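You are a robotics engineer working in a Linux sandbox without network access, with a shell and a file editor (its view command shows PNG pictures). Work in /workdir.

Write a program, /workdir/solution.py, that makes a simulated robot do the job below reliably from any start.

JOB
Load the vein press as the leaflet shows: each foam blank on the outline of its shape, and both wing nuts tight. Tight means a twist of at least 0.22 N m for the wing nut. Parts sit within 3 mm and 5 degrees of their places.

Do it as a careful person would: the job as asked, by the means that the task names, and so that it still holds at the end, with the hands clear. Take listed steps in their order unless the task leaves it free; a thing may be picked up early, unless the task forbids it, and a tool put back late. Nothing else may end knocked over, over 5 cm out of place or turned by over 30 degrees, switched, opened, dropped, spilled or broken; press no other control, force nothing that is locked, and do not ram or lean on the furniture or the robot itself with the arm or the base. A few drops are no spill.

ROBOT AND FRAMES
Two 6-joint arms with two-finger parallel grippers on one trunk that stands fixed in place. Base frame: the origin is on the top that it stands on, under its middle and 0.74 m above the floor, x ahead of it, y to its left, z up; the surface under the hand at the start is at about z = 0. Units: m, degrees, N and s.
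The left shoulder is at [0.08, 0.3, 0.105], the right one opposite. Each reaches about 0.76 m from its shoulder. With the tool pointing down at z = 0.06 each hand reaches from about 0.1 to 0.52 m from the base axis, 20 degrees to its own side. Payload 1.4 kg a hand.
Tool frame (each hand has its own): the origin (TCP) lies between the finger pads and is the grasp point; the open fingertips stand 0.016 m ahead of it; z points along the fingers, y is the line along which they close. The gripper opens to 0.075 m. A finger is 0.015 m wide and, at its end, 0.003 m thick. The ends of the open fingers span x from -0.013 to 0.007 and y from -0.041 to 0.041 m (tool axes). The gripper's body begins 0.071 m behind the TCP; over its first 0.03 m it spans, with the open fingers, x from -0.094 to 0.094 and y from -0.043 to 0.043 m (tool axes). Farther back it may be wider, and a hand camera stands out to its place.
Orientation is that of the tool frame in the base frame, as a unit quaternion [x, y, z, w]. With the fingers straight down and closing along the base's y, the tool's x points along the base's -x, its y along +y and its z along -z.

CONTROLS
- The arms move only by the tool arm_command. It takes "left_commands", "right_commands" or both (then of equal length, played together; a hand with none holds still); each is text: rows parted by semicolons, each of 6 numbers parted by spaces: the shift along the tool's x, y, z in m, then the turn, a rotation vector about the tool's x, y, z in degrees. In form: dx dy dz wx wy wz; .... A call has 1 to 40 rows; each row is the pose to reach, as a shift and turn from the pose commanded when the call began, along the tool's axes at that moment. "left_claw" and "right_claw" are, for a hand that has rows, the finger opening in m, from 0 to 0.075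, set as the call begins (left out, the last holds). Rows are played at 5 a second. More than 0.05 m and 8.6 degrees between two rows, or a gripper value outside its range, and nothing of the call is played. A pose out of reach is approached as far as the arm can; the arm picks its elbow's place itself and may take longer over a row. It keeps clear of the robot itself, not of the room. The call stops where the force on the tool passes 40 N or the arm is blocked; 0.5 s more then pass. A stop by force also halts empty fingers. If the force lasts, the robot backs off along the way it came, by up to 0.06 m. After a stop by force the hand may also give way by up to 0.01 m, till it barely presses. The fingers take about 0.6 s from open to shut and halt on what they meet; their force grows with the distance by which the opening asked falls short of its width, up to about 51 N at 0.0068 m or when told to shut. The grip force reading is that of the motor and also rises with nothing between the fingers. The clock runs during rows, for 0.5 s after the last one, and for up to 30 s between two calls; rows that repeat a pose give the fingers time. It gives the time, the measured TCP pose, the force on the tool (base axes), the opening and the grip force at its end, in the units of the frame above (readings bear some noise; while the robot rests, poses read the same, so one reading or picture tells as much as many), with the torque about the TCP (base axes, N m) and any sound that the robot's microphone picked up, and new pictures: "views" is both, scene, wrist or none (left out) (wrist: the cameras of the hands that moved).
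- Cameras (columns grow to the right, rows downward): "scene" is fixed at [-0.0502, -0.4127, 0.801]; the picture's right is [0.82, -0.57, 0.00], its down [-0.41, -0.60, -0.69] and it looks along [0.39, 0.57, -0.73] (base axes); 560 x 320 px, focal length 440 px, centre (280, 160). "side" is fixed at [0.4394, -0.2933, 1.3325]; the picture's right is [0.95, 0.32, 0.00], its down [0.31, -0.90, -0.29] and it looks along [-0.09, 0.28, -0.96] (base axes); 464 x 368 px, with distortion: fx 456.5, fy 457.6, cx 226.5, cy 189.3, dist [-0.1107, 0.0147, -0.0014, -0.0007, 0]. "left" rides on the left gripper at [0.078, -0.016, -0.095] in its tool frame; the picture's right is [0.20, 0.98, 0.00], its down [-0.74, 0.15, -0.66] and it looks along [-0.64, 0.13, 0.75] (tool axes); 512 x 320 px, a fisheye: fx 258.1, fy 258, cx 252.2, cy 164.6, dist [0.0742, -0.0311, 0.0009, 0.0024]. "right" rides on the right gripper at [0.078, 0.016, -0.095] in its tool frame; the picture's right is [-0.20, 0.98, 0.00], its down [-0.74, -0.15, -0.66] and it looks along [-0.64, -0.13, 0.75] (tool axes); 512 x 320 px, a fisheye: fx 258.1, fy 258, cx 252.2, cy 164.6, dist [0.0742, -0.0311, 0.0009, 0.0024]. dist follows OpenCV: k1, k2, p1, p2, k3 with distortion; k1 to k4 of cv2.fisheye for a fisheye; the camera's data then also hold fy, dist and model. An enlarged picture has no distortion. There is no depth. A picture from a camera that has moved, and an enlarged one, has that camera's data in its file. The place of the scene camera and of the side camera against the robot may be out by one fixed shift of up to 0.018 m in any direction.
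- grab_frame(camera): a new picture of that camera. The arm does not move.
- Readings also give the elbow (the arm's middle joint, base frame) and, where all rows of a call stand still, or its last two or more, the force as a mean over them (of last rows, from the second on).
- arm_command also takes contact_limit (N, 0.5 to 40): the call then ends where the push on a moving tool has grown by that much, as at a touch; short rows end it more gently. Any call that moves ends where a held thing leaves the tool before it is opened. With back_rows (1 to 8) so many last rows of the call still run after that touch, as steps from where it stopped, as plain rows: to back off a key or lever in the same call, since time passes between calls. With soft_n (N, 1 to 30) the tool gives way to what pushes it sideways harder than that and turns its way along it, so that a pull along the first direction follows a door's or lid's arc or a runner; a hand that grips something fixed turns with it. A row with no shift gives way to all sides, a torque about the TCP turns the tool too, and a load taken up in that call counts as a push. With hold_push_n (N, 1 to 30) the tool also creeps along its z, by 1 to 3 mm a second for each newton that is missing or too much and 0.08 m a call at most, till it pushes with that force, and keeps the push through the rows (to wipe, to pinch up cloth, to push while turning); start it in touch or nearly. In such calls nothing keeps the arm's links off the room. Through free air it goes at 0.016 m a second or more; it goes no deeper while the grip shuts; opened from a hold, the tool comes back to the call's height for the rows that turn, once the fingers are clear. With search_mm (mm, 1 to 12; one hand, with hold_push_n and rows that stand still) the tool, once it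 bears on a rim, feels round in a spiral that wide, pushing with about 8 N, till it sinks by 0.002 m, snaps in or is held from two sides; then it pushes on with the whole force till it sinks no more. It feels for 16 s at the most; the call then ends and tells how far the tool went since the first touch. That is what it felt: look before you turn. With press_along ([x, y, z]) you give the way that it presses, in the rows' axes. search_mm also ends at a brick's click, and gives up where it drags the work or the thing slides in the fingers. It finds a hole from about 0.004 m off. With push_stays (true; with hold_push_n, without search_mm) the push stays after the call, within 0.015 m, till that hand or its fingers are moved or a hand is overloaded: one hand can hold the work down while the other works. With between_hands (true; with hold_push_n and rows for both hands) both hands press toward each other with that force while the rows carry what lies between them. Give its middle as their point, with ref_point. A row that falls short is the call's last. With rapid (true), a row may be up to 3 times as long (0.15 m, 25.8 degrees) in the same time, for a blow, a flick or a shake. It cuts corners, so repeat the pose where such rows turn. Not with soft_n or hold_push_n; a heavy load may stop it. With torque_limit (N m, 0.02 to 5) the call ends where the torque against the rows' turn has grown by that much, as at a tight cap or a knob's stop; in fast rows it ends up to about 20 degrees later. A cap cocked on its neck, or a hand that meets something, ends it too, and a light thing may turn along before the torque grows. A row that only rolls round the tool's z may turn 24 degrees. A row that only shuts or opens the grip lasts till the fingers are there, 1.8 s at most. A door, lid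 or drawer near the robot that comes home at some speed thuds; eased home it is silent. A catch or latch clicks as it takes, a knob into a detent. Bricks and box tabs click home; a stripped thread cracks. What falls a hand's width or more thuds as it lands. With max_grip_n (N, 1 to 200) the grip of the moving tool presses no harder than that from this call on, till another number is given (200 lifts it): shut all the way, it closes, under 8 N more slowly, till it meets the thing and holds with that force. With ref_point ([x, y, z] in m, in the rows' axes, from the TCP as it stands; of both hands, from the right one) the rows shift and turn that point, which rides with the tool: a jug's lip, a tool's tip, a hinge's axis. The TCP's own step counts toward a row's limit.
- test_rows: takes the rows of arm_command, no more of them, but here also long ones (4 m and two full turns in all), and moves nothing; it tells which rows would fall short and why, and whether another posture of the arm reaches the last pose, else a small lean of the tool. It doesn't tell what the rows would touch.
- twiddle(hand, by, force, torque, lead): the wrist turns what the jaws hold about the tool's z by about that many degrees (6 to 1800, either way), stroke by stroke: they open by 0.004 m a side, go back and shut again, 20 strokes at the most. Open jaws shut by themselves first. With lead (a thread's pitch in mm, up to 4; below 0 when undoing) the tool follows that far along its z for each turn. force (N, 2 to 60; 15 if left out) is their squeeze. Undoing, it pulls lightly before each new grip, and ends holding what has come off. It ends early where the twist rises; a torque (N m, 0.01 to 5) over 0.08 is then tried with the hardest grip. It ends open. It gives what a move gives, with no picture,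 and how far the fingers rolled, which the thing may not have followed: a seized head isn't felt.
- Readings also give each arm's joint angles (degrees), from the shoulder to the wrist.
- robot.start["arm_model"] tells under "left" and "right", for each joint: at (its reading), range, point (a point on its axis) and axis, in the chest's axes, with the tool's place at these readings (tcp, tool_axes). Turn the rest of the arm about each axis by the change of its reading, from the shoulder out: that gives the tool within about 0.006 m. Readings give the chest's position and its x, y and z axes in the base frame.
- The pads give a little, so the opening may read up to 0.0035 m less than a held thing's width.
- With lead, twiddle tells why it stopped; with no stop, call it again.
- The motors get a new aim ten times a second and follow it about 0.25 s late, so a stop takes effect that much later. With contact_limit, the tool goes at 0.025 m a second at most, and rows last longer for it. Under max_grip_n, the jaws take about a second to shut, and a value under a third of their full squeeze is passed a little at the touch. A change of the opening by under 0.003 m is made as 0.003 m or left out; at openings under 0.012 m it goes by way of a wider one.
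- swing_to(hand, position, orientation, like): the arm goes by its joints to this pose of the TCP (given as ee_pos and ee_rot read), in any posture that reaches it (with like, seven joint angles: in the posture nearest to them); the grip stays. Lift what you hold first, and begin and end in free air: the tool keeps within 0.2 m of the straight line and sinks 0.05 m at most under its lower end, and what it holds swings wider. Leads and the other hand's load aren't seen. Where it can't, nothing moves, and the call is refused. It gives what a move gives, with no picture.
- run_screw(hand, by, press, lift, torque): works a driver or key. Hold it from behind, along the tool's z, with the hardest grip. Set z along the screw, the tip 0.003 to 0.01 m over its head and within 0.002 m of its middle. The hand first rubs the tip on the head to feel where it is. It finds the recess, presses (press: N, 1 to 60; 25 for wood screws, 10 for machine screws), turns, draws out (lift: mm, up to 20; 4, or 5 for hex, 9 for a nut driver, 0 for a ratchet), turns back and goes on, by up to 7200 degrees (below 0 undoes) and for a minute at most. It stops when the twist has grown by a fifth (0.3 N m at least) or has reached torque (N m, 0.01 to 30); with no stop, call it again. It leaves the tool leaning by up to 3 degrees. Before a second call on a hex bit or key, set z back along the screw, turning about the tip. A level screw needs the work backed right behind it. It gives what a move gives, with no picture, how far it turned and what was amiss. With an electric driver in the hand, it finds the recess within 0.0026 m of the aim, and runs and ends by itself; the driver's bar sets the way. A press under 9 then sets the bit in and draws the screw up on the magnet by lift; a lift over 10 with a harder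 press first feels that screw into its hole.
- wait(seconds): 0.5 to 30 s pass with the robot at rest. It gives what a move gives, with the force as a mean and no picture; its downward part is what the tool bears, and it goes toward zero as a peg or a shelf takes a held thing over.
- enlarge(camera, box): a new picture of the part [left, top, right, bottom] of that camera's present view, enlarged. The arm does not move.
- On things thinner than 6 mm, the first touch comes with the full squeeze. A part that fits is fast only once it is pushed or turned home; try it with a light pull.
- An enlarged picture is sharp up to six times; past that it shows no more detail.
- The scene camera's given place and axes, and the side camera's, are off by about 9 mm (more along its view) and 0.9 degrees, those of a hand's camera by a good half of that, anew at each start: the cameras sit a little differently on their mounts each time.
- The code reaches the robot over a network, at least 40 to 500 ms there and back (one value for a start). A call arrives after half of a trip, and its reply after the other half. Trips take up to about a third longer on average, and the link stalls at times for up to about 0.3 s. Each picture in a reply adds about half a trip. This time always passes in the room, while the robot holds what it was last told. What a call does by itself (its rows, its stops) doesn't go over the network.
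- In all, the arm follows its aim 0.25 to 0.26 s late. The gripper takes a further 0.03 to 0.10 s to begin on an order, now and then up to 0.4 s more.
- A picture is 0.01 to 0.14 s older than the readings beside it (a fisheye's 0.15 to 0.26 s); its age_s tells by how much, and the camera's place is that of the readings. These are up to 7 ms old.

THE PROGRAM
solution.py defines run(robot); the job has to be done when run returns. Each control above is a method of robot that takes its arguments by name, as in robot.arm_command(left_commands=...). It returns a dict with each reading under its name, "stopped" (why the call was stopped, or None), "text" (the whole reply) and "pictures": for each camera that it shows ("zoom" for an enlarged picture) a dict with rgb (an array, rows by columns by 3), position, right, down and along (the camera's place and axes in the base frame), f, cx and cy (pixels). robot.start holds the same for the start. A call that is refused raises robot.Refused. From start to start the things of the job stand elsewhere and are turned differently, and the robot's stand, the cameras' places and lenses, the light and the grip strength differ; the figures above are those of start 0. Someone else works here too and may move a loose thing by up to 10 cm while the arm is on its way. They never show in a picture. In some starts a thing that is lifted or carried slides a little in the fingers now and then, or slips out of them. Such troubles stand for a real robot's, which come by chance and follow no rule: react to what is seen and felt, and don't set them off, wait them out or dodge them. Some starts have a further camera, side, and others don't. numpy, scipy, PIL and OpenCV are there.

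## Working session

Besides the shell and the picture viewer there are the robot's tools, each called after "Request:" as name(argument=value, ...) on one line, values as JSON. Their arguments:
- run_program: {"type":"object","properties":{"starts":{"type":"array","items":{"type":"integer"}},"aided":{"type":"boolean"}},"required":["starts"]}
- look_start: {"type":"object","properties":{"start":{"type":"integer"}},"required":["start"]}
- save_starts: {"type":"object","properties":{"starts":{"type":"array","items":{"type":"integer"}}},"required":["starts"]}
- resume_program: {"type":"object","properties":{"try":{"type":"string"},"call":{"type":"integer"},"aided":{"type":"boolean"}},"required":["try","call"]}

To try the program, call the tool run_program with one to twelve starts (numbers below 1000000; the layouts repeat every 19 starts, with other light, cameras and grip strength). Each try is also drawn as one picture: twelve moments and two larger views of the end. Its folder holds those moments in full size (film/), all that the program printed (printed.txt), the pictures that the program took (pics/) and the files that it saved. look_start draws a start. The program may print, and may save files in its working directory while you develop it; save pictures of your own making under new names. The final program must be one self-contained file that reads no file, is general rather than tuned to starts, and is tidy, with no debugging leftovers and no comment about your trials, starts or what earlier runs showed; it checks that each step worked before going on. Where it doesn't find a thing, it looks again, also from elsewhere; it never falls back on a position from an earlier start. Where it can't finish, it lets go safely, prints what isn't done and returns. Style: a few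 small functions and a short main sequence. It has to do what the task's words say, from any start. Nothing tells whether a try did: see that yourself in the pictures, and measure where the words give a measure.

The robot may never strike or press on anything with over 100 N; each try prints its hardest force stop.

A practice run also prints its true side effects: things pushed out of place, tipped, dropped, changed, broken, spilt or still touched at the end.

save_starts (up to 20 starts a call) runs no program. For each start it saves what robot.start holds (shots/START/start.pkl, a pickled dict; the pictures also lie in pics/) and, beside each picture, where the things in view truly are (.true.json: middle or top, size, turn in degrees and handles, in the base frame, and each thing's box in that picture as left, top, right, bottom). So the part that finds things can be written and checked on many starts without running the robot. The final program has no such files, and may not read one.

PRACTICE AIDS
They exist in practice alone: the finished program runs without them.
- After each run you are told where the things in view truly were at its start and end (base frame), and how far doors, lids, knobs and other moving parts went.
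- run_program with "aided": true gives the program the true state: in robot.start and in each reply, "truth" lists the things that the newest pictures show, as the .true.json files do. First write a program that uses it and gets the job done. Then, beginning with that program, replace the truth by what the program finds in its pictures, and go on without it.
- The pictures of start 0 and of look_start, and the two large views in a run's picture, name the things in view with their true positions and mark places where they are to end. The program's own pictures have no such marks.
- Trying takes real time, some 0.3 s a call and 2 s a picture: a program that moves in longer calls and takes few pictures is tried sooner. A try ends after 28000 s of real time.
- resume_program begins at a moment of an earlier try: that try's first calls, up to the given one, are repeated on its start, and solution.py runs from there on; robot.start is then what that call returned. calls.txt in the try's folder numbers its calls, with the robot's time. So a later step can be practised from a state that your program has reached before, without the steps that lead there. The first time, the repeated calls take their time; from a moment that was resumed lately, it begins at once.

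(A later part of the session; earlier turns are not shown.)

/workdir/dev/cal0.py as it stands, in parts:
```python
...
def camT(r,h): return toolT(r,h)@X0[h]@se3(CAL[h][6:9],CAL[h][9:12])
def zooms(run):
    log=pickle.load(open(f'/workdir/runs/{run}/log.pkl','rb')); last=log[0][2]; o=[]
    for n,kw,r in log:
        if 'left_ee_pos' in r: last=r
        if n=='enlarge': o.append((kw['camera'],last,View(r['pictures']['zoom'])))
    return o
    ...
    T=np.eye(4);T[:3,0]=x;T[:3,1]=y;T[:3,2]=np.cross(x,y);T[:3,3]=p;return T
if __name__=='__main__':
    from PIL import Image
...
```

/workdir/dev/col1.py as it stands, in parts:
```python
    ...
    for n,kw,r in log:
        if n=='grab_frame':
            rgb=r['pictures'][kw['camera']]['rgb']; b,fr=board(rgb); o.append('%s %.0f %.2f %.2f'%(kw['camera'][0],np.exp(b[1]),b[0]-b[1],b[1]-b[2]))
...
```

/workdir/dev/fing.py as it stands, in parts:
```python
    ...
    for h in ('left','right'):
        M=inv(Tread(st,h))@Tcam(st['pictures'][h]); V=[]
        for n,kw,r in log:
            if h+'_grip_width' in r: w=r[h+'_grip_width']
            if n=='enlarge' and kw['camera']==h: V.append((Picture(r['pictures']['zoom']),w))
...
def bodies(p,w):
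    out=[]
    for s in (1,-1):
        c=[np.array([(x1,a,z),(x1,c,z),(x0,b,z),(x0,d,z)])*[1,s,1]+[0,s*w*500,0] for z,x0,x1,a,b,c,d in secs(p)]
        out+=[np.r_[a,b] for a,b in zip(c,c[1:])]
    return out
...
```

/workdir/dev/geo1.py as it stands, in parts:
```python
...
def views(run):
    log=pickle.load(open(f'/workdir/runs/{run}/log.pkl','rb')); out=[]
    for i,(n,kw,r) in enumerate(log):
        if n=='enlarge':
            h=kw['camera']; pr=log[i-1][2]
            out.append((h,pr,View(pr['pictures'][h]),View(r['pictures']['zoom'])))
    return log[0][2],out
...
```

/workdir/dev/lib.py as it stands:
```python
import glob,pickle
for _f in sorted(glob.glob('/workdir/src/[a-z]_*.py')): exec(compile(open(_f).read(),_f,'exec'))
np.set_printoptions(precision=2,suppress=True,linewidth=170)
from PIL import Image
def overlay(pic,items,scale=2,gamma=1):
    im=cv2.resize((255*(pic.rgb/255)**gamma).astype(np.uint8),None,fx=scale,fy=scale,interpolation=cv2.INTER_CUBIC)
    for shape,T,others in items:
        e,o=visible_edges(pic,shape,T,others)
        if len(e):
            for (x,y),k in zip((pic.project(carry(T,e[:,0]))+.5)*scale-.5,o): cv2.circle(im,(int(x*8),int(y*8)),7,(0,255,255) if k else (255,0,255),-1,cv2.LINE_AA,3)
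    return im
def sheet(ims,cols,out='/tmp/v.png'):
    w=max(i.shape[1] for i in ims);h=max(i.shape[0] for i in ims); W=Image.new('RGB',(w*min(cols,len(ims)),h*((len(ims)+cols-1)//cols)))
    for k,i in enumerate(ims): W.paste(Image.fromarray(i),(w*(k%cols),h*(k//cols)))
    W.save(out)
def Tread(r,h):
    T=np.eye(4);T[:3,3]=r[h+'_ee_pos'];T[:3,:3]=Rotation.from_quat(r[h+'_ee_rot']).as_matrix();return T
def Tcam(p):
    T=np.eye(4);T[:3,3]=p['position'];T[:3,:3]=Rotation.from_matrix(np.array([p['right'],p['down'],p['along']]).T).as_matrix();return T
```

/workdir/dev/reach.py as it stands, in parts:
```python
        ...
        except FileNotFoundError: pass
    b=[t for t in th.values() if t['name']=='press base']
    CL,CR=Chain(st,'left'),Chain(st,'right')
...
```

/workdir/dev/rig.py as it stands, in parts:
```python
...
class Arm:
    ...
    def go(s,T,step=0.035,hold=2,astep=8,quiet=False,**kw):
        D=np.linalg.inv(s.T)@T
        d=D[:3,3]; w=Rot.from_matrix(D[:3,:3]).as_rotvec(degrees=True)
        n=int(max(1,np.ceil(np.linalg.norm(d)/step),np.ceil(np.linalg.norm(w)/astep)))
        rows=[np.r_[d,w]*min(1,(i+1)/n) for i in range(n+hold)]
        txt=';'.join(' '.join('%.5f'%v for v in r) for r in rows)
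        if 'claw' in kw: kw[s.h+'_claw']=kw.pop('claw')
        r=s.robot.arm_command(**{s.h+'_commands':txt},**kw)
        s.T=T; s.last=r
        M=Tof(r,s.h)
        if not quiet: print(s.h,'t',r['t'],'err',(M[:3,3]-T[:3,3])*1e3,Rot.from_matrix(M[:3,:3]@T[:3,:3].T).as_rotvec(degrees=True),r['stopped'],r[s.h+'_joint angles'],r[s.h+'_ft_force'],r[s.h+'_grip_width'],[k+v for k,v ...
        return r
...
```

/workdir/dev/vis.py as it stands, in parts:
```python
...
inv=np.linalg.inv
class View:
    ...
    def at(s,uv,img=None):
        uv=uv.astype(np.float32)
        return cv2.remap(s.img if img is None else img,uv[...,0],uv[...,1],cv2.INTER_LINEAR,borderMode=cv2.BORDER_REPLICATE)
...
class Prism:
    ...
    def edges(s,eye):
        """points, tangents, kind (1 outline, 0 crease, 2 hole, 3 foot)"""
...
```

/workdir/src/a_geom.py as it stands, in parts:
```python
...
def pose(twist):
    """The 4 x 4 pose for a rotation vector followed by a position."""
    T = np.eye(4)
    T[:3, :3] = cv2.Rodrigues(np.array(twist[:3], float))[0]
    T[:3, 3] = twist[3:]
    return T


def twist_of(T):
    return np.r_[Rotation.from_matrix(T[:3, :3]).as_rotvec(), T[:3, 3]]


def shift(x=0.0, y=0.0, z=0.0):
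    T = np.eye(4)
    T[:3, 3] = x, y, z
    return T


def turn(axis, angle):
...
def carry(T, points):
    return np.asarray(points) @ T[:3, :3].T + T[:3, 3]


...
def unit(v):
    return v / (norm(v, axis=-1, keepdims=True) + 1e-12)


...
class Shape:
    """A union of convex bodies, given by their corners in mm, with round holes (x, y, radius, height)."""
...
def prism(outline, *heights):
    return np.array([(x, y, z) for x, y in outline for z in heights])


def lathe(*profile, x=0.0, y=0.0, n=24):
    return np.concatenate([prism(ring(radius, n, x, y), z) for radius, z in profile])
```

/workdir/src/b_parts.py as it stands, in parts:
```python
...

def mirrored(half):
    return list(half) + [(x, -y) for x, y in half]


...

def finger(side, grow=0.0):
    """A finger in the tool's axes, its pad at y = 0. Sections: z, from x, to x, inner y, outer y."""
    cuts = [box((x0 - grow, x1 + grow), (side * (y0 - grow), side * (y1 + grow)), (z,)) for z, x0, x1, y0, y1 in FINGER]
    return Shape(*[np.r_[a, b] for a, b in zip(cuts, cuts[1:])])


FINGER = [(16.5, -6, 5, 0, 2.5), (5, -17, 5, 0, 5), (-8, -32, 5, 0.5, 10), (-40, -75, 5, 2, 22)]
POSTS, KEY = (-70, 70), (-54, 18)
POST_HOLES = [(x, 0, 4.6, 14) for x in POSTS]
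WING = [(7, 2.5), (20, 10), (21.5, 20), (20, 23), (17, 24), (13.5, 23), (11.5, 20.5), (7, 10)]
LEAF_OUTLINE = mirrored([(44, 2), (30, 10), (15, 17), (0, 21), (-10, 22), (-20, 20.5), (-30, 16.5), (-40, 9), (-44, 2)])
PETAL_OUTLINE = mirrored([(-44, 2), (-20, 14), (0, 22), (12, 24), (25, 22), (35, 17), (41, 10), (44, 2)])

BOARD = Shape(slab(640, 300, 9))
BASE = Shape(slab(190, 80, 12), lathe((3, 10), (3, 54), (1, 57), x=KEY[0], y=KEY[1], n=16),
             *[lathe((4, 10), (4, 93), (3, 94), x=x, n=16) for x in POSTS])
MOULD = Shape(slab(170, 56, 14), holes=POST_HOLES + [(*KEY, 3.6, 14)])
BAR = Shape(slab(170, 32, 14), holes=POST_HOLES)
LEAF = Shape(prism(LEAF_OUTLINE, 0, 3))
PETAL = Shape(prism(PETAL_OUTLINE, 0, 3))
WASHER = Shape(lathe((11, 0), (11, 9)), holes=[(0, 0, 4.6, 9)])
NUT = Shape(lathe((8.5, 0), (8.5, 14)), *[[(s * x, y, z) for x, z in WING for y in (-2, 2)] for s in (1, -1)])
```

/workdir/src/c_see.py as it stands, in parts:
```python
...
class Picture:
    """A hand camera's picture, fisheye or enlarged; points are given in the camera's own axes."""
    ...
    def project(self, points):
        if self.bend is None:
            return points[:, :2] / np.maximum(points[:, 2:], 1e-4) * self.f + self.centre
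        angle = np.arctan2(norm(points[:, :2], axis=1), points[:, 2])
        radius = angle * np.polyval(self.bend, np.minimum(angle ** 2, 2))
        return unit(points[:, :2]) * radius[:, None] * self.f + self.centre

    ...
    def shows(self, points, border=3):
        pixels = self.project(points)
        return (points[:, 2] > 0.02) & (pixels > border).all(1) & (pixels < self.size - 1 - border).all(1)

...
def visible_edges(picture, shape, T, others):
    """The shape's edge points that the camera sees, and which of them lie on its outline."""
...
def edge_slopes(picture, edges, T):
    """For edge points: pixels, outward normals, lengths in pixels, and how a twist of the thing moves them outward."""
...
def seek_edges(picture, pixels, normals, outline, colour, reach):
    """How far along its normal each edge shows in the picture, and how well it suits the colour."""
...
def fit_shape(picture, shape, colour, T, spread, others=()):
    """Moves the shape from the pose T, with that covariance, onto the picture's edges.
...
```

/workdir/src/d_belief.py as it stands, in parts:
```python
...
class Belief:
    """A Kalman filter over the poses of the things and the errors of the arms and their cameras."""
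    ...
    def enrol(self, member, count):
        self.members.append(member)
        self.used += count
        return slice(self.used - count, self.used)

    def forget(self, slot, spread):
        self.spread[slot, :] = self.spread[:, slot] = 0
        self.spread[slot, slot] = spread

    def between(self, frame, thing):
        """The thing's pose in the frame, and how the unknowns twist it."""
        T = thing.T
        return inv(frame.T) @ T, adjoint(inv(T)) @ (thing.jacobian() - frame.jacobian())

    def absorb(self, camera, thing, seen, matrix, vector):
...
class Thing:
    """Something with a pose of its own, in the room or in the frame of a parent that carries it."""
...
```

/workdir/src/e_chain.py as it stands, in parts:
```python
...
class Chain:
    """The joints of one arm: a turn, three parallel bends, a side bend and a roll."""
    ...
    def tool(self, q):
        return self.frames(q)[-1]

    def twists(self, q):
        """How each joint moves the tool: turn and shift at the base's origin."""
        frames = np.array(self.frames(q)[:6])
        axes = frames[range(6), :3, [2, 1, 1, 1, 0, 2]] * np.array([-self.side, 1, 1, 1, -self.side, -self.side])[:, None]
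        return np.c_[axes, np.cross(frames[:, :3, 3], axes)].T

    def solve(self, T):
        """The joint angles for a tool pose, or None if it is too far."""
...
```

```bash
cd /workdir/src && python3 - <<'E'
s=open('b_parts.py').read()
a=s.index('def finger('); b=s.index('POSTS, KEY')
s=s[:a]+'''def finger(side):
    """A finger in the tool's axes, with its pad at y = 0; only its last 50 mm are matched with pictures."""
    cuts = [box((x, 7), (side * inner, side * outer), (z,)) for z, x, inner, outer in (
        (16, -4, 0, 2.8), (2.6, -16.2, 0, 5.2), (-11.2, -28.6, 0.8, 7.6), (-39, -54.1, 2.6, 19.2), (-52, -66, 3, 25))]
    shape = Shape(*[np.r_[a, b] for a, b in zip(cuts, cuts[1:])])
    shape.edges = shape.edges[shape.edges[:, 0, 2] > -34 * MM]
    return shape


FINGERS = finger(1), finger(-1)
PALM = Shape(box((-104, 12), (-64, 64), (-50, -82)))
WRIST = Shape(box((-98, -10), (-32, 32), (-82, -135)), box((-92, 4), (-46, 46), (-130, -205)),
              box((60, 96), (-32, 32), (-80, -125)), box((-12, 80), (-30, 30), (-103, -128)))
'''+s[b:]
open('b_parts.py','w').write(s)
E
cat > f_arm.py <<'E'


class Arm:
    """One arm. Its joints read some degrees off; the belief holds a steady and a passing part of that."""

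    PASSING = np.array([0.09, 0.09, 0.09, 0.12, 0.1, 0.1]) * DEG
    SHAKE = np.outer(np.r_[np.linspace(1.4, 0.42, 10) * (-1) ** np.arange(10), 0], [0.5, 1, -1, 1, 1, 1]) * DEG

    def __init__(self, robot, belief, hand):
        self.robot, self.belief, self.hand = robot, belief, hand
        self.chain, self.slot = Chain(robot.start, hand), belief.enrol(self, 12)
        belief.forget(self.slot, np.diag(np.r_[[2.5 * DEG] * 6, self.PASSING] ** 2))
        self.errors, self.sag, self.q, self.aim, self.tan = np.zeros(12), np.zeros(6), None, None, None
        self.camera = Thing(belief, "camera")
        self.fingers = [Thing(belief, "finger", shape, DARK) for shape in FINGERS]
        self.read(robot.start)
        shot = robot.start["pictures"][hand]
        mount = shift(*shot["position"])
        mount[:3, :3] = Rotation.from_matrix(np.array([shot["right"], shot["down"], shot["along"]]).T).as_matrix()
        self.camera.put(mount, 0, 0, self)
        belief.forget(self.camera.slot, np.diag(np.r_[[0.3 * DEG] * 3, 3 * MM, 3 * MM, 7 * MM] ** 2))

    @property
    def offsets(self):
        return self.errors[:6] + self.errors[6:]

    @property
    def T(self):
        return self.chain.tool(self.q + self.offsets)

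    def jacobian(self):
        J = np.zeros((6, Belief.SIZE))
        J[:, self.slot] = np.tile(self.chain.twists(self.q + self.offsets), 2)
        return J

    def correct(self, step):
        self.errors += step

    def read(self, reply):
        T = pose(np.r_[Rotation.from_quat(reply[self.hand + "_ee_rot"]).as_rotvec(), reply[self.hand + "_ee_pos"]])
        before, self.q = self.q, self.chain.solve(T)
        if self.q is None:
            self.q = np.radians(reply[self.hand + "_joint angles"])[[0, 1, 3, 4, 5, 6]]
        if before is not None:
            passing, kept = slice(self.slot.start + 6, self.slot.stop), math.exp(-norm(self.q - before) / (12 * DEG))
            self.errors[6:] *= kept
            self.belief.spread[passing] *= kept
            self.belief.spread[:, passing] *= kept
            self.belief.spread[passing, passing] += np.diag(self.PASSING ** 2 * (1 - kept ** 2))
        self.opening = reply[self.hand + "_grip_width"]
        for side, thing in zip((1, -1), self.fingers):
            thing.put(self.T @ shift(y=side * self.opening / 2), 0.02, 0.05, self)
        return reply

    def hand_shapes(self):
        return [(f.shape, f.T) for f in self.fingers] + [(PALM, self.T)]
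E
cat >> b_parts.py <<'E'


def DARK(tint):
    return 1 / (1 + np.exp((tint.mean(-1) + 0.75) / 0.1))
E
cd ../dev && cat > off1.py <<'E'
from lib import *
import sys,time,collections
SH={'press base':BASE,'teal mould':MOULD,'cream mould':MOULD,'blue mould':MOULD,'clamp bar':BAR,'foam leaf blank':LEAF,'foam petal blank':PETAL,'thick washer':WASHER,'press work board':BOARD}
def truepose(t):
    T=shift(t['centre'][0],t['centre'][1],t['foot_top_z'][0])@turn('z',t['yaw']*DEG)
    return T
class Fake:
    def __init__(s,st): s.start=st
def alltruth(log):
    th={}
    for n,kw,r in log:
        for t in r.get('truth',[]): th[(t['name'],tuple(t['centre']))]=t
    return list(th.values())
def process(f,show=False,verbose=False):
    log=pickle.load(open(f,'rb')); B=Belief(); A={h:Arm(Fake(log[0][2]),B,h) for h in ('left','right')}; things=[]
    for t in alltruth(log):
        if t['name'] in SH:
            th=Thing(B,t['name'],SH[t['name']]); th.truth=truepose(t); th.put(th.truth,(4,4,1) if 'blue' in t['name'] else (.05,.05,.5),(.5,.5,3 if 'blue' in t['name'] else .2)); things.append(th)
    things.sort(key=lambda t:-t.shape.radius)
    things=things[1:]+things[:1]
    ims=[];views=[]
    for rep in range(2):
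      for n,kw,r in log:
        if 'left_ee_pos' in r:
            for a in A.values(): a.read(r)
        if n in('grab_frame','enlarge'):
            a=A[kw['camera']]; pic=Picture(list(r['pictures'].values())[0],a.tan); a.tan=pic.tan; o=[]; items=[]
            if n=='enlarge' and a.opening<.01: continue
            if (n=='enlarge')!=(rep==0): continue
            for th in (a.fingers if n=='enlarge' else things):
                T,J=B.between(a.camera,th); Ci=inv(a.camera.T)
                others=[] if n=='enlarge' else [(s,Ci@X,.002) for s,X in a.hand_shapes()]+[(u.shape,Ci@u.T,0) for u in things if u is not th and u.shape is not BOARD]
                ft=fit_shape(pic,th.shape,th.colour,T,J@B.spread@J.T,others)
                if ft is None: continue
                o.append('%s %.2f'%(th.name[:9],ft[3])); items.append((th.shape,ft[0],others))
                if ft[3]>.6: B.absorb(a.camera,th,*ft[:3]); views.append((pic,th,ft[0],others))
            if verbose: print(a.hand,n,', '.join(o))
            if n!='enlarge': ims.append(overlay(pic,items,1))
    for a in A.values(): print(f[8:19],a.hand,np.degrees(a.errors[:6]),'sd',np.degrees(np.sqrt(np.diag(B.spread)[a.slot][:6])))
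    if show: sheet(ims,3)
    return views
if __name__=='__main__':
    t=time.time(); process(f'../runs/010_start{sys.argv[1]}/log.pkl',True,True); print(time.time()-t)
E
python3 off1.py 0
```

```text
left enlarge finger 1.00, finger 1.00
left enlarge finger 1.00, finger 0.98
right enlarge finger 1.00, finger 0.98
right enlarge finger 0.99, finger 1.00
left grab_frame teal moul 0.99, cream mou 0.99, blue moul 0.99, clamp bar 0.95, press wor 0.98
left grab_frame press bas 0.91, teal moul 0.96, cream mou 0.98, clamp bar 0.98, press wor 0.96
left grab_frame press bas 0.89, teal moul 0.95, cream mou 0.84, blue moul 0.91, clamp bar 0.98, foam leaf 0.95, foam peta 1.00, thick was 1.00, thick was 1.00, press wor 0.89
right grab_frame foam leaf 1.00, foam peta 1.00, press wor 0.99
right grab_frame press bas 0.86, teal moul 0.96, cream mou 0.98, blue moul 0.98, clamp bar 0.91, foam leaf 0.63, foam peta 0.99, thick was 1.00, thick was 1.00, press wor 0.98
right grab_frame press bas 0.36, teal moul 0.54, cream mou 0.72, clamp bar 0.07, foam peta 0.15, press wor 0.43
010_start0/ left [-0.19  0.64 -0.64  0.8   0.35 -1.78] sd [0.13 0.15 0.16 0.13 0.1  0.16]
010_start0/ right [ 2.16  0.71 -1.74  0.89  3.13  1.66] sd [0.13 0.15 0.2  0.16 0.12 0.17]
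1.0634839534759521
```

View /tmp/v.png

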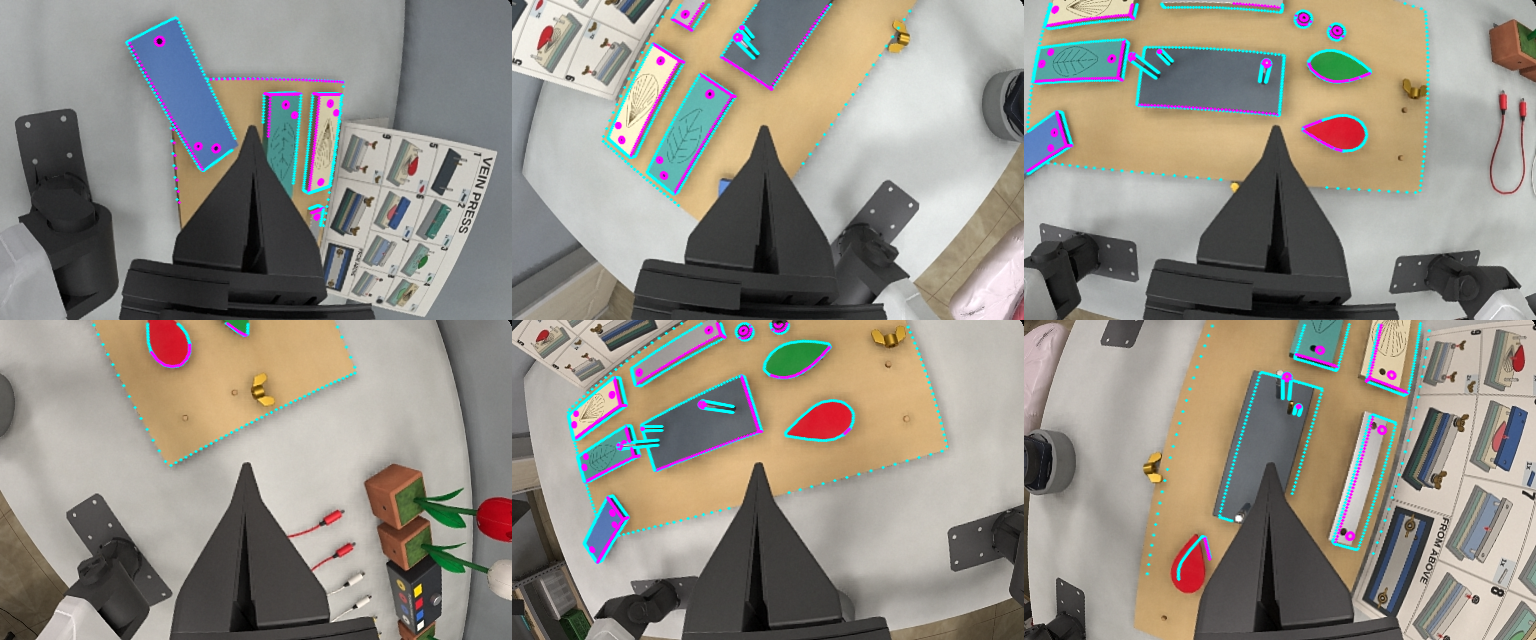

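```bash
cd /workdir/dev && cat > outl.py <<'E'
from lib import *
import cal0
log=pickle.load(open('../runs/006_start0/log.pkl','rb')); Z=[]
for n,kw,r in log:
    if 'left_ee_pos' in r: last=r
    if n=='enlarge': Z.append((Picture(r['pictures']['zoom']),cal0.camT(last,kw['camera'])))
def ortho(pic,T,ext,res,grid=5):
    xs=np.arange(ext[0],ext[1],res); ys=np.arange(ext[3],ext[2],-res); X,Y=np.meshgrid(xs,ys)
    im=pic.at(pic.project(carry(T,np.c_[X.ravel(),Y.ravel(),0*X.ravel()]*MM)).reshape(X.shape+(2,))).astype(np.uint8)
    return im,X,Y
def grid(im,ext,res,g=5):
    o=im.copy()
    for v in np.arange(-100,100,g):
        i=int(round((v-ext[0])/res)); j=int(round((ext[3]-v)/res)); cv2.line(o,(i,0),(i,9999),(255,0,255),1); cv2.line(o,(0,j),(9999,j),(255,0,255),1)
    im=cv2.addWeighted(im,.75,o,.25,0)
    for v in np.arange(-100,100,2*g):
        i=int(round((v-ext[0])/res)); j=int(round((ext[3]-v)/res)); cv2.putText(im,'%d'%v,(i-8,12),0,.4,(0,0,0));cv2.putText(im,'%d'%v,(2,j+3),0,.4,(0,0,0))
    return im
if __name__=='__main__':
    ims=[]; ext=(-60,60,-30,30)
    for i,x in ((8,.355),(9,.45)):
        pic,Tc=Z[i]; T=inv(Tc)@shift(x,.315,.009)@turn('z',-90*DEG)
        ft=fit_shape(pic,MOULD,None,T,np.diag([.01]*3+[.002]*3)**2); print(ft[3],twist_of(inv(T)@ft[0])*1e3)
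        ims.append(grid(ortho(pic,ft[0]@shift(z=.014),ext,.13)[0],ext,.13))
    pic,Tc=Z[10]; ims.append(grid(ortho(pic,inv(Tc)@shift(.363,-.071,.02)@turn('z',-90*DEG),ext,.13)[0],ext,.13))
    pic,Tc=Z[13]; T=inv(Tc)@shift(.351,-.188,.0175+.002)@turn('z',83*DEG); ims.append(grid(ortho(pic,T,(-30,30,-15,15),.065)[0],(-30,30,-15,15),.065,2))
    sheet(ims,2)
E
python3 outl.py
```

```text
1.0 [-3.45 12.06 -3.74 -5.46 -1.73 -4.14]
0.9179165894110756 [-1.78 12.64 -2.28 -1.48  3.84  1.84]
```

View /tmp/v.png

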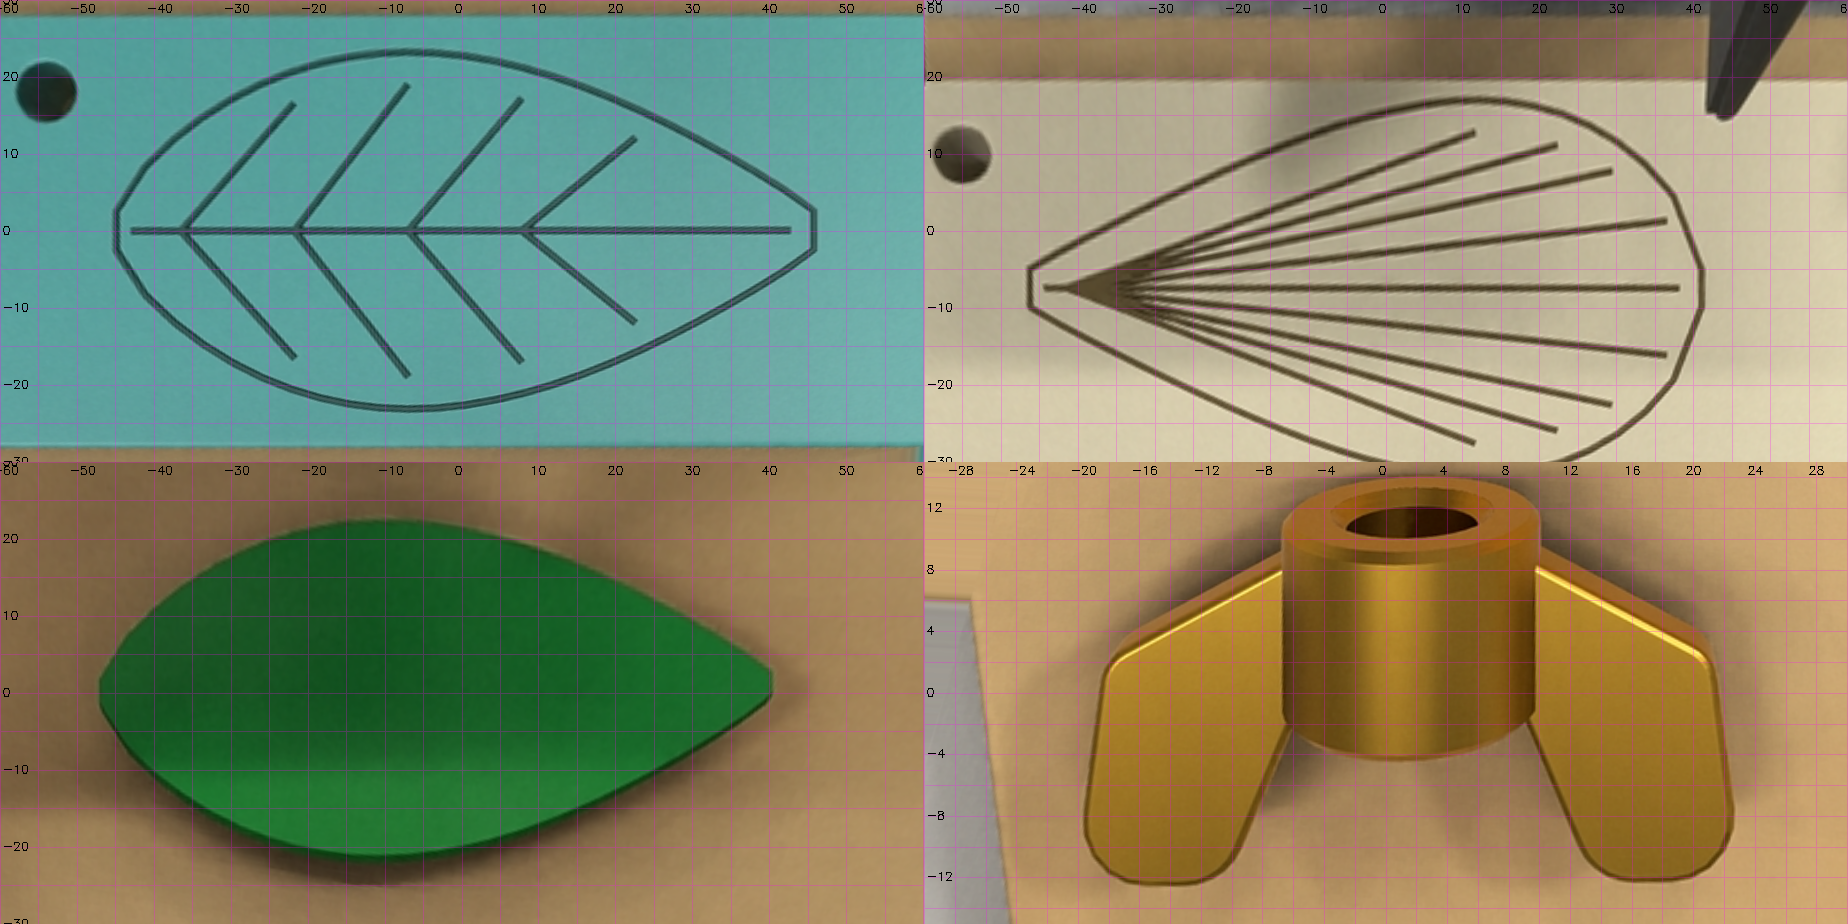

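```bash
cd /workdir/dev && cat > shp.py <<'E'
from outl import *
from scipy.optimize import least_squares
import off1
def sdist(pic,T,B,uv):
    best=np.full(len(uv),1e9)
    for b in B:
        q=pic.project(carry(T,np.array(b)*MM)); q=q[cv2.convexHull(q.astype(np.float32),returnPoints=False)[:,0]]
        d=np.roll(q,-1,0)-q; n=unit(d[:,::-1]*[1,-1]); best=np.minimum(best,(uv@n.T-(n*q).sum(1)).max(1))
    return best
def shapefit(bodies,p,sp,V,col,sd,reach=(12,6,3,3)):
    p0=p.copy(); Ts=[T for _,T in V]
    for R in reach:
        sh=Shape(*bodies(p)); P=[]
        for i,(pic,T0) in enumerate(V):
            if R==reach[0]: Ts[i]=fit_shape(pic,sh,col,Ts[i],np.diag(sd)**2)[0]
            e,o=visible_edges(pic,sh,Ts[i],()); e=e[o]; px,n,l,s=edge_slopes(pic,e,Ts[i]); g,su=seek_edges(pic,px,n,o[o],col,R); P.append((px+n*g[:,None])[su>.4])
        def res(z):
            B=bodies(z[:len(p)]); x=z[len(p):].reshape(-1,6)
            return np.concatenate([sdist(pic,T@pose(d*sd),B,uv) for (pic,_),T,d,uv in zip(V,Ts,x,P)]+[(z[:len(p)]-p0)/sp,x.ravel()])
        s=least_squares(res,np.r_[p,np.zeros(6*len(V))],loss='soft_l1',f_scale=.7,max_nfev=25); p=s.x[:len(p)]; Ts=[T@pose(d*sd) for T,d in zip(Ts,s.x[len(p):].reshape(-1,6))]
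    print(np.median(np.abs(s.fun)),np.round(p,1).tolist()); return p,Ts
sig=lambda x:1/(1+np.exp(-np.clip(x,-30,30)))
green=lambda l:sig((l[...,1]-l[...,0]-.5)/.1); red=lambda l:sig((l[...,0]-l[...,1]-.6)/.1); gold=lambda l:sig((l[...,0]-l[...,2]-.35)/.08)
XS=np.array([-44,-40,-35,-28,-20,-12,-4,4,12,20,28,35,40,44.])
bl=lambda p:[prism(mirrored(list(zip(XS,p))),0,3)]
VL=[(Z[10][0],inv(Z[10][1])@shift(.363,-.068,.017)@turn('z',-90*DEG))]; VP=[]
for s in (0,3,7,9,12,13,18,21,24,29):
    log=pickle.load(open(f'../runs/010_start{s}/log.pkl','rb')); vs=off1.process(f'../runs/010_start{s}/log.pkl')
    zs=[r['pictures']['zoom'] for n,kw,r in log if n=='enlarge' and kw['camera']=='right']; fe=[r['pictures']['right'] for n,kw,r in log if n=='grab_frame' and kw['camera']=='right'][1]
    for pic,th,T,_ in vs:
        if pic.rgb.shape==fe['rgb'].shape and (pic.rgb==fe['rgb']).all() and th.shape in(LEAF,PETAL):
            z=Picture(zs[1]); P=carry(T,th.shape.corners)
            if z.shows(P).all() and z.project(P)[:,1].max()<150: (VL if th.shape is LEAF else VP).append((z,T))
print(len(VL),len(VP)); sd=np.array([.005,.005,.03,.002,.002,.002])
sp=np.full(14,3.); sp[5]=.2
pl,Tl=shapefit(bl,np.array([1.5,7.8,12.3,16.7,20,21.7,21.9,20.8,18.7,15.6,11.5,7.5,4.2,1.5]),sp,VL,green,sd)
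sp=np.full(14,3.); sp[8]=.2
pp,Tp=shapefit(bl,np.array([1.5,4,7,10.5,14.5,18,21,23,24,23.2,20.5,16,11,1.5]),sp,VP,red,sd)
def nut(p): return [lathe((p[0]-.6,0),(p[0],.6),(p[0],p[1]-.6),(p[0]-.6,p[1]))]+[[(s*x,y,z) for x,z in p[3:].reshape(-1,2) for y in(-p[2],p[2])] for s in(1,-1)]
Tn=shift(.351,-.188,.0175)@turn('z',83*DEG)@turn('x',90*DEG)@shift(z=-.012)
p=np.array([8.5,14,2, 7,2.5,20,9.7,21.5,20,20.5,22.7,18.3,24,14,24,11.6,22.3,7,11]); sp=np.full(len(p),1.); sp[[0,3,17]]=.02; sp[[12,14]]=.05
pn,Tn=shapefit(nut,p,sp,[(Z[i][0],inv(Z[i][1])@Tn) for i in (13,14,15,16)],gold,np.array([.05]*3+[.003]*3),(20,10,5,3))
sheet([overlay(Z[13+i][0],[(Shape(*nut(pn)),Tn[i],())],1) for i in range(4)]+[overlay(VL[0][0],[(Shape(*bl(pl)),Tl[0],())],1),overlay(VP[0][0],[(Shape(*bl(pp)),Tp[0],())],1)],3)
E
python3 shp.py | grep -v 010_
```

```text
2 4
0.11187909011218267 [1.2, 7.5, 12.1, 16.7, 20.0, 21.7, 21.8, 20.7, 18.4, 15.3, 11.4, 7.4, 4.3, 1.3]
0.056853932600503754 [1.5, 3.8, 6.5, 10.0, 13.9, 17.4, 20.4, 22.8, 24.0, 23.7, 21.3, 17.0, 11.6, -1.1]
0.21305102548677723 [8.5, 13.0, 1.5, 7.0, 2.0, 19.9, 9.0, 21.5, 20.2, 20.5, 22.5, 18.2, 24.0, 14.0, 24.0, 11.6, 23.1, 7.0, 12.3]
```

View /tmp/v.png

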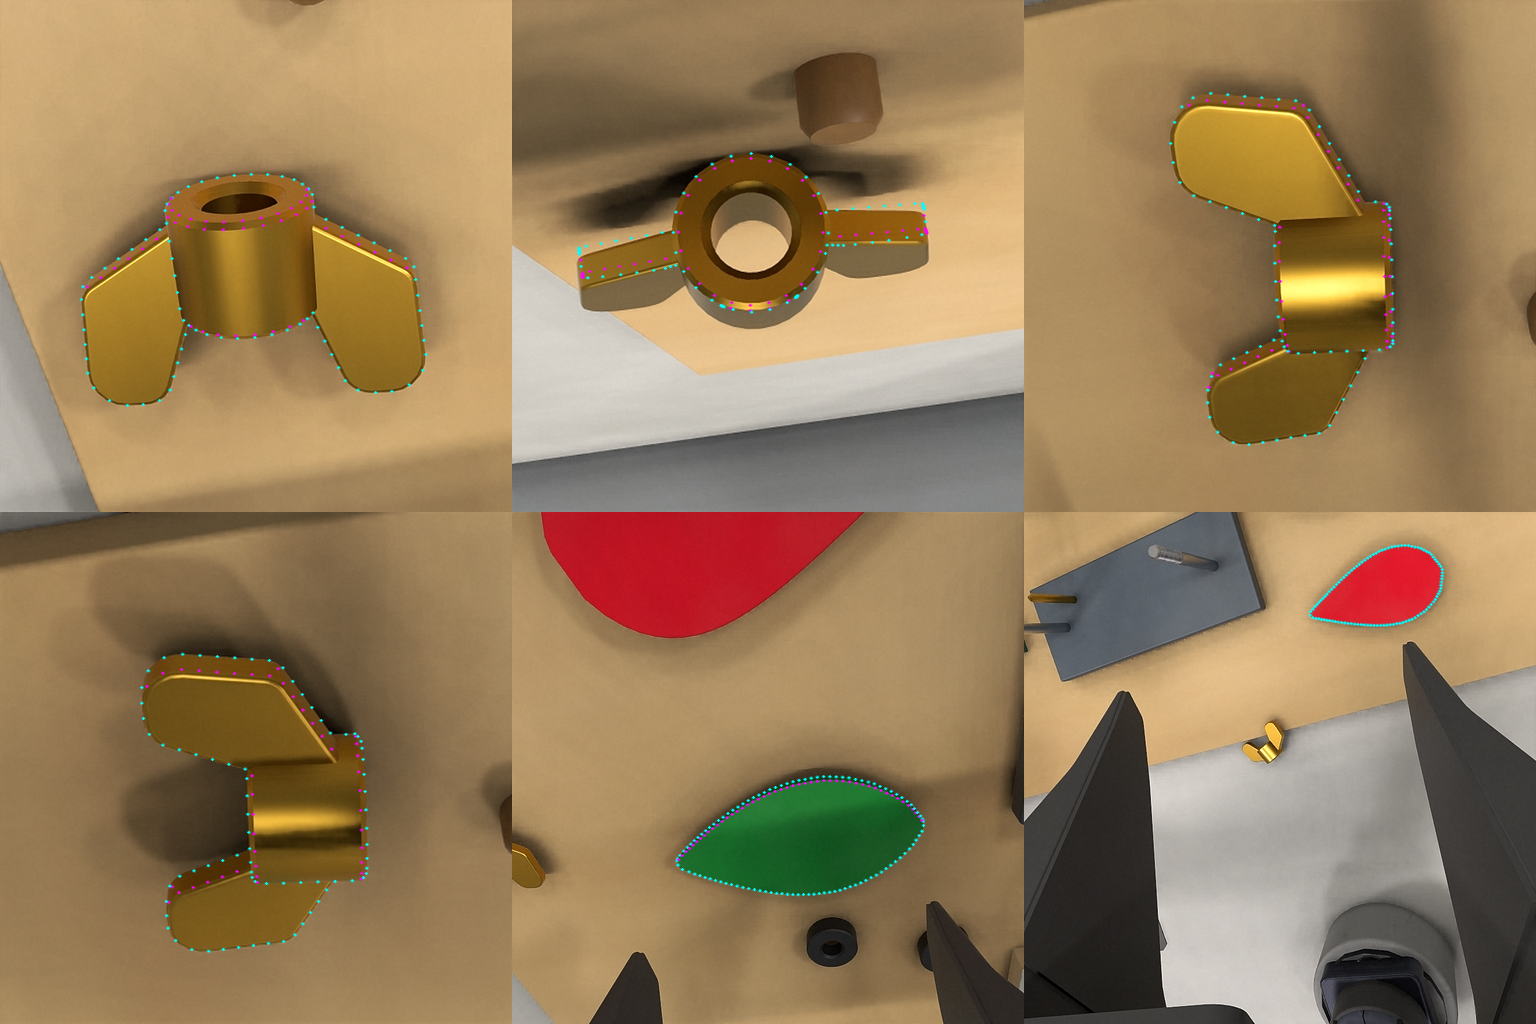

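```bash
cd /workdir/src && python3 - <<'E'
s=open('b_parts.py').read()
a=s.index('WING = ['); b=s.index('BOARD = Shape')
s=s[:a]+'''WING = [(7, 2), (19.9, 9), (21.5, 20.2), (20.5, 22.5), (18.2, 24), (14, 24), (11.6, 23), (7, 12.3)]
STATIONS = (-44, -40, -35, -28, -20, -12, -4, 4, 12, 20, 28, 35, 40, 44)

'''+s[b:]
s=s.replace('LEAF = Shape(prism(LEAF_OUTLINE, 0, 3))','LEAF = blank(1.4, 7.5, 12.1, 16.7, 20, 21.8, 21.9, 20.7, 18.4, 15.3, 11.4, 7.4, 4.3, 1.4)')
s=s.replace('PETAL = Shape(prism(PETAL_OUTLINE, 0, 3))','PETAL = blank(1.4, 3.7, 6.4, 9.9, 13.8, 17.3, 20.4, 22.8, 24, 23.7, 21.4, 17.1, 11.8, 1.4)')
s=s.replace('''def mirrored(half):
    return list(half) + [(x, -y) for x, y in half]
''','''def blank(*half_widths):
    return Shape(prism([(x, side * y) for x, y in zip(STATIONS, half_widths) for side in (1, -1)], 0, 3))
''')
s=s.replace('lathe((8.5, 0), (8.5, 14))','lathe((8, 0), (8.5, 0.5), (8.5, 12.5), (8, 13))').replace('for y in (-2, 2)]','for y in (-1.5, 1.5)]')
open('b_parts.py','w').write(s)
E
cd ../dev && cat > off2.py <<'E'
from off1 import *
# free fits (loose prior) to see innovations
def cons(f):
    log=pickle.load(open(f,'rb')); B=Belief(); A={h:Arm(Fake(log[0][2]),B,h) for h in ('left','right')}; things=[]
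    for t in alltruth(log):
        if t['name'] in SH:
            th=Thing(B,t['name'],SH[t['name']]); th.truth=truepose(t); th.put(th.truth,(4,4,1) if 'blue' in t['name'] else (.05,.05,.5),(.5,.5,3 if 'blue' in t['name'] else .2)); things.append(th)
    things.sort(key=lambda t:-t.shape.radius); things=things[1:]+things[:1]
    views=[]
    for rep in range(2):
      for n,kw,r in log:
        if 'left_ee_pos' in r:
            for a in A.values(): a.read(r)
        if n in('grab_frame','enlarge'):
            a=A[kw['camera']]; pic=Picture(list(r['pictures'].values())[0],a.tan); a.tan=pic.tan; o=[]
            if n=='enlarge' and a.opening<.01: continue
            if (n=='enlarge')!=(rep==0): continue
            for th in (a.fingers if n=='enlarge' else things):
                T,J=B.between(a.camera,th); Ci=inv(a.camera.T); C=J@B.spread@J.T
                others=[] if n=='enlarge' else [(s,Ci@X,.002) for s,X in a.hand_shapes()]+[(u.shape,Ci@u.T,0) for u in things if u is not th and u.shape is not BOARD]
                ft=fit_shape(pic,th.shape,th.colour,T,C*4+np.diag([.002]*3+[.001]*3)**2,others)
                if ft is None: continue
                d=twist_of(inv(T)@ft[0]); z=ft[2]+ft[1]@d; chi=(z@np.linalg.lstsq(ft[1],z,rcond=1e-12)[0]-z@inv(inv(C)+ft[1])@z)
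                if n!='enlarge': o.append('%s %.2f x%.0f'%(th.name[-9:],ft[3],chi))
                if ft[3]>.6: B.absorb(a.camera,th,*ft[:3]); views.append((pic,th,ft[0],others,ft[3]))
            if o and V: print(a.hand[0],', '.join(o))
    for a in A.values(): print(f[8:19],a.hand,np.degrees(a.errors[:6]))
    return views
V=True
if __name__=='__main__':
    for s in sys.argv[1:]: cons(f'../runs/010_start{s}/log.pkl')
E
python3 off2.py 0 3 9 21; python3 err1.py
```

```text
l eal mould 0.98 x1, eam mould 0.99 x3, lue mould 0.89 x11, clamp bar 0.95 x3, ork board 1.00 x11
l ress base 0.97 x14, eal mould 1.00 x3, eam mould 0.99 x3, clamp bar 1.00 x2, ork board 0.98 x11
l ress base 0.94 x41, eal mould 1.00 x20, eam mould 0.93 x7, lue mould 0.92 x24, clamp bar 0.98 x3, eaf blank 0.99 x14, tal blank 1.00 x5, ck washer 1.00 x2, ck washer 1.00 x2, ork board 0.94 x16
r eaf blank 1.00 x2, tal blank 1.00 x1, ork board 0.99 x3
r ress base 0.91 x26, eal mould 0.96 x7, eam mould 0.99 x3, lue mould 0.98 x28, clamp bar 0.92 x4, eaf blank 1.00 x25, tal blank 1.00 x10, ck washer 1.00 x2, ck washer 1.00 x2, ork board 0.99 x11
r ress base 0.94 x55, eal mould 1.00 x5, eam mould 1.00 x3, clamp bar 0.97 x19, tal blank 1.00 x15, ork board 0.98 x7
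010_start0/ left [-0.32  1.09 -1.2   1.18  0.27 -1.66]
010_start0/ right [ 1.41  0.66 -1.54  0.44  2.77  0.79]
l eal mould 0.31 x27, eam mould 0.75 x7, lue mould 0.18 x50, clamp bar 0.76 x2, ork board 0.56 x144
l ress base 0.18 x16, eal mould 0.71 x21, eam mould 0.42 x3, clamp bar 0.42 x21, tal blank 0.60 x28, ork board 0.33 x30
l ress base 0.43 x116, eal mould 0.30 x6, eam mould 0.45 x1, lue mould 0.09 x2, clamp bar 0.22 x43, eaf blank 0.18 x16, tal blank 0.24 x12, ck washer 0.04 x9, ck washer 0.19 x2, ork board 0.35 x15
r tal blank 1.00 x1, ork board 0.97 x2
r ress base 0.91 x35, eal mould 1.00 x6, eam mould 0.91 x2, lue mould 0.94 x4, clamp bar 0.92 x7, eaf blank 1.00 x38, tal blank 1.00 x6, ck washer 1.00 x3, ck washer 1.00 x2, ork board 0.99 x32
r ress base 0.96 x28, eal mould 0.95 x0, eam mould 1.00 x6, clamp bar 0.89 x13, tal blank 0.96 x16, ork board 0.98 x4
010_start3/ left [ 0.72  3.88  2.71 -5.11  0.04 -0.37]
010_start3/ right [-0.58 -0.01 -0.19  0.31 -1.92  0.1 ]
l eal mould 0.96 x4, eam mould 1.00 x3, lue mould 0.93 x11, clamp bar 1.00 x3, ork board 0.96 x4
l ress base 0.96 x13, eal mould 0.99 x3, eam mould 0.98 x2, lue mould 0.91 x9, clamp bar 0.97 x3, ork board 1.00 x3
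l ress base 0.94 x14, eal mould 0.98 x22, eam mould 0.90 x19, lue mould 1.00 x14, clamp bar 1.00 x4, eaf blank 1.00 x12, tal blank 1.00 x8, ck washer 1.00 x2, ork board 0.98 x22
r eaf blank 0.54 x2, tal blank 1.00 x4, ork board 0.97 x3
r ress base 0.91 x24, eal mould 0.90 x17, eam mould 0.95 x10, lue mould 1.00 x12, clamp bar 0.73 x8, eaf blank 1.00 x11, tal blank 1.00 x5, ck washer 1.00 x2, ork board 0.97 x3
r ress base 0.93 x4, eal mould 1.00 x3, eam mould 0.87 x4, lue mould 1.00 x16, clamp bar 0.93 x8, tal blank 1.00 x10, ck washer 1.00 x6, ork board 0.98 x35
010_start9/ left [ 0.32  0.5  -0.7   0.7  -0.83 -5.24]
010_start9/ right [ 0.64  1.45 -1.25  1.96  3.86 -2.83]
l eal mould 0.69 x1, eam mould 0.37 x6, lue mould 0.98 x137, clamp bar 0.51 x4, ork board 0.92 x48
l ress base 0.30 x14, eal mould 0.49 x36, eam mould 0.36 x1, clamp bar 0.47 x1, tal blank 0.26 x30, ork board 0.18 x144
l ress base 0.87 x57, eal mould 0.85 x24, eaf blank 0.92 x13, tal blank 1.00 x19, ck washer 1.00 x8, ork board 0.83 x93
r ork board 0.89 x8
r ress base 0.86 x10, eal mould 1.00 x37, eam mould 0.96 x4, lue mould 0.68 x99, clamp bar 0.82 x3, eaf blank 0.88 x29, tal blank 1.00 x27, ck washer 1.00 x3, ork board 0.95 x8
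r ress base 0.95 x44, eam mould 0.96 x3, clamp bar 0.89 x9, tal blank 1.00 x14, ck washer 1.00 x5, ork board 0.98 x16
010_start21 left [ 6.6   1.95  0.42 -0.23  4.26 10.76]
010_start21 right [ 1.39 -0.15  0.16 -0.91  2.14 -1.92]
004_start0 left 22 ik-read [0.11 0.13 0.15 0.23 0.1  0.12]
   off rms deg [0.38 0.2  0.21] mm [0.75 1.06 1.14] | off [ 0.28  0.01 -0.07  0.61  1.05 -1.57] mount [-0.35  0.54 -0.05] [-0.87  0.8   1.59] g [0. 0. 0. 0. 0. 0.] x [0. 0. 0. 0. 0. 0.]
   off+g rms deg [0.36 0.18 0.21] mm [0.68 1.18 1.05] | off [ 0.27  0.3   0.84  0.61  1.06 -1.34] mount [-0.46  0.38  0.09] [-0.48  0.78  1.43] g [-0.   -0.04 -0.19  0.27 -0.37  0.89] x [0. 0. 0. 0. 0. 0.]
   off+g+dir rms deg [0.36 0.17 0.13] mm [0.53 0.99 1.02] | off [ 0.29  0.39  1.05  0.39  1.1  -1.21] mount [-0.51  0.25  0.15] [-0.21  1.33  0.48] g [ 0.   -0.05 -0.19  0.26 -0.6   0.36] x [-0.17  0.05  0.03 -0.01 -0.06 -0.11]
   off+g+gain rms deg [0.32 0.21 0.21] mm [0.58 0.76 0.91] | off [ 0.66  1.59  0.43 -0.58  1.   -1.08] mount [-0.25  0.25  0.43] [-0.05  3.44 -3.04] g [ 0.   -0.2   0.12  0.47  1.17 -2.01] x [-0.68  0.92 -0.36  0.41  1.06 -0.14]
004_start0 right 22 ik-read [0.07 0.12 0.23 0.19 0.13 0.1 ]
   off rms deg [0.4  0.31 0.18] mm [1.37 1.35 1.37] | off [ 1.74  0.17  0.1  -0.84  3.32  0.93] mount [0.27 0.36 0.15] [ 1.6  -4.76  4.3 ] g [0. 0. 0. 0. 0. 0.] x [0. 0. 0. 0. 0. 0.]
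   off+g rms deg [0.45 0.31 0.19] mm [1.33 1.29 1.36] | off [ 1.78  0.24 -0.78 -0.91  3.42  0.94] mount [0.4  0.38 0.21] [ 1.66 -4.79  4.19] g [-0.   -0.01  0.19 -0.47  0.43 -1.29] x [0. 0. 0. 0. 0. 0.]
   off+g+dir rms deg [0.45 0.26 0.16] mm [0.75 0.9  1.5 ] | off [ 1.89  0.37 -0.35 -0.96  3.59  0.89] mount [0.39 0.33 0.35] [ 1.45 -4.5   3.19] g [ 0.   -0.01  0.09 -0.34  0.71 -1.26] x [-0.18 -0.08  0.01 -0.03 -0.06 -0.08]
   off+g+gain rms deg [0.26 0.32 0.19] mm [1.51 0.98 1.41] | off [ 1.07 -5.73  3.46 -1.23  3.39  1.06] mount [0.57 0.42 0.11] [ 1.67 -5.27  4.93] g [-0.    0.66 -0.62  0.02  0.94  0.69] x [ 0.69 -5.37 -0.54 -1.    0.48  0.14]
004_start9 left 15 ik-read [0.09 0.1  0.17 0.15 0.1  0.19]
   off rms deg [0.27 0.17 0.21] mm [0.91 0.9  1.29] | off [-0.04 -0.27  0.24  0.13 -0.52 -2.14] mount [-0.3  -1.75  2.56] [ 2.56 -4.98 13.2 ] g [0. 0. 0. 0. 0. 0.] x [0. 0. 0. 0. 0. 0.]
   off+g rms deg [0.27 0.15 0.2 ] mm [0.75 1.07 1.28] | off [-0.04 -0.19  1.88  0.06 -0.47 -2.17] mount [-0.36 -1.76  2.48] [ 2.39 -5.03 13.09] g [-0.   -0.01 -0.32  0.51 -0.3   0.92] x [0. 0. 0. 0. 0. 0.]
   off+g+dir rms deg [0.26 0.15 0.15] mm [0.53 0.88 1.32] | off [-0.03  0.    2.06 -0.4  -0.47 -2.31] mount [-0.41 -1.68  2.38] [ 1.99 -4.   11.37] g [-0.   -0.03 -0.28  0.42 -0.46  0.13] x [-0.18  0.03 -0.02 -0.03 -0.02 -0.06]
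   off+g+gain rms deg [0.21 0.16 0.19] mm [0.71 0.76 1.3 ] | off [ 0.27  0.81  1.85 -1.02 -0.51 -2.33] mount [-0.25 -1.59  2.44] [ 1.86 -2.56  8.96] g [ 0.   -0.13 -0.11  0.61  0.82 -0.96] x [-0.52  0.63 -0.27  0.37  0.98 -0.06]
004_start9 right 20 ik-read [0.07 0.17 0.24 0.19 0.13 0.13]
   off rms deg [0.16 0.19 0.15] mm [1.29 1.63 1.38] | off [ 0.77  1.46 -2.31  2.82  4.42 -1.01] mount [ 0.3   0.96 -1.81] [ 0.75  1.92 -7.42] g [0. 0. 0. 0. 0. 0.] x [0. 0. 0. 0. 0. 0.]
   off+g rms deg [0.21 0.2  0.14] mm [1.18 1.62 0.93] | off [ 0.81  1.71 -9.06  2.81  4.42 -1.06] mount [ 0.7   0.86 -1.78] [ 0.7   1.48 -7.51] g [-0.   -0.04  1.34 -0.72  1.13 -1.02] x [0. 0. 0. 0. 0. 0.]
   off+g+dir rms deg [0.22 0.2  0.06] mm [0.59 1.4  0.87] | off [ 0.88  1.72 -8.74  2.6   4.41 -1.09] mount [ 0.68  0.78 -1.74] [ 0.8   2.01 -8.61] g [ 0.   -0.03  1.3  -0.75  1.22 -1.42] x [-0.16 -0.    0.05 -0.06  0.02 -0.01]
   off+g+gain rms deg [0.16 0.17 0.16] mm [0.77 0.76 0.78] | off [ 1.41 -0.69 -3.87  2.6   4.37 -1.07] mount [ 0.76  0.8  -1.88] [  0.73   2.34 -10.43] g [ 0.    0.31  0.26  1.3   2.52 -2.26] x [-0.66 -1.17  1.51  1.34  0.73 -0.08]
```

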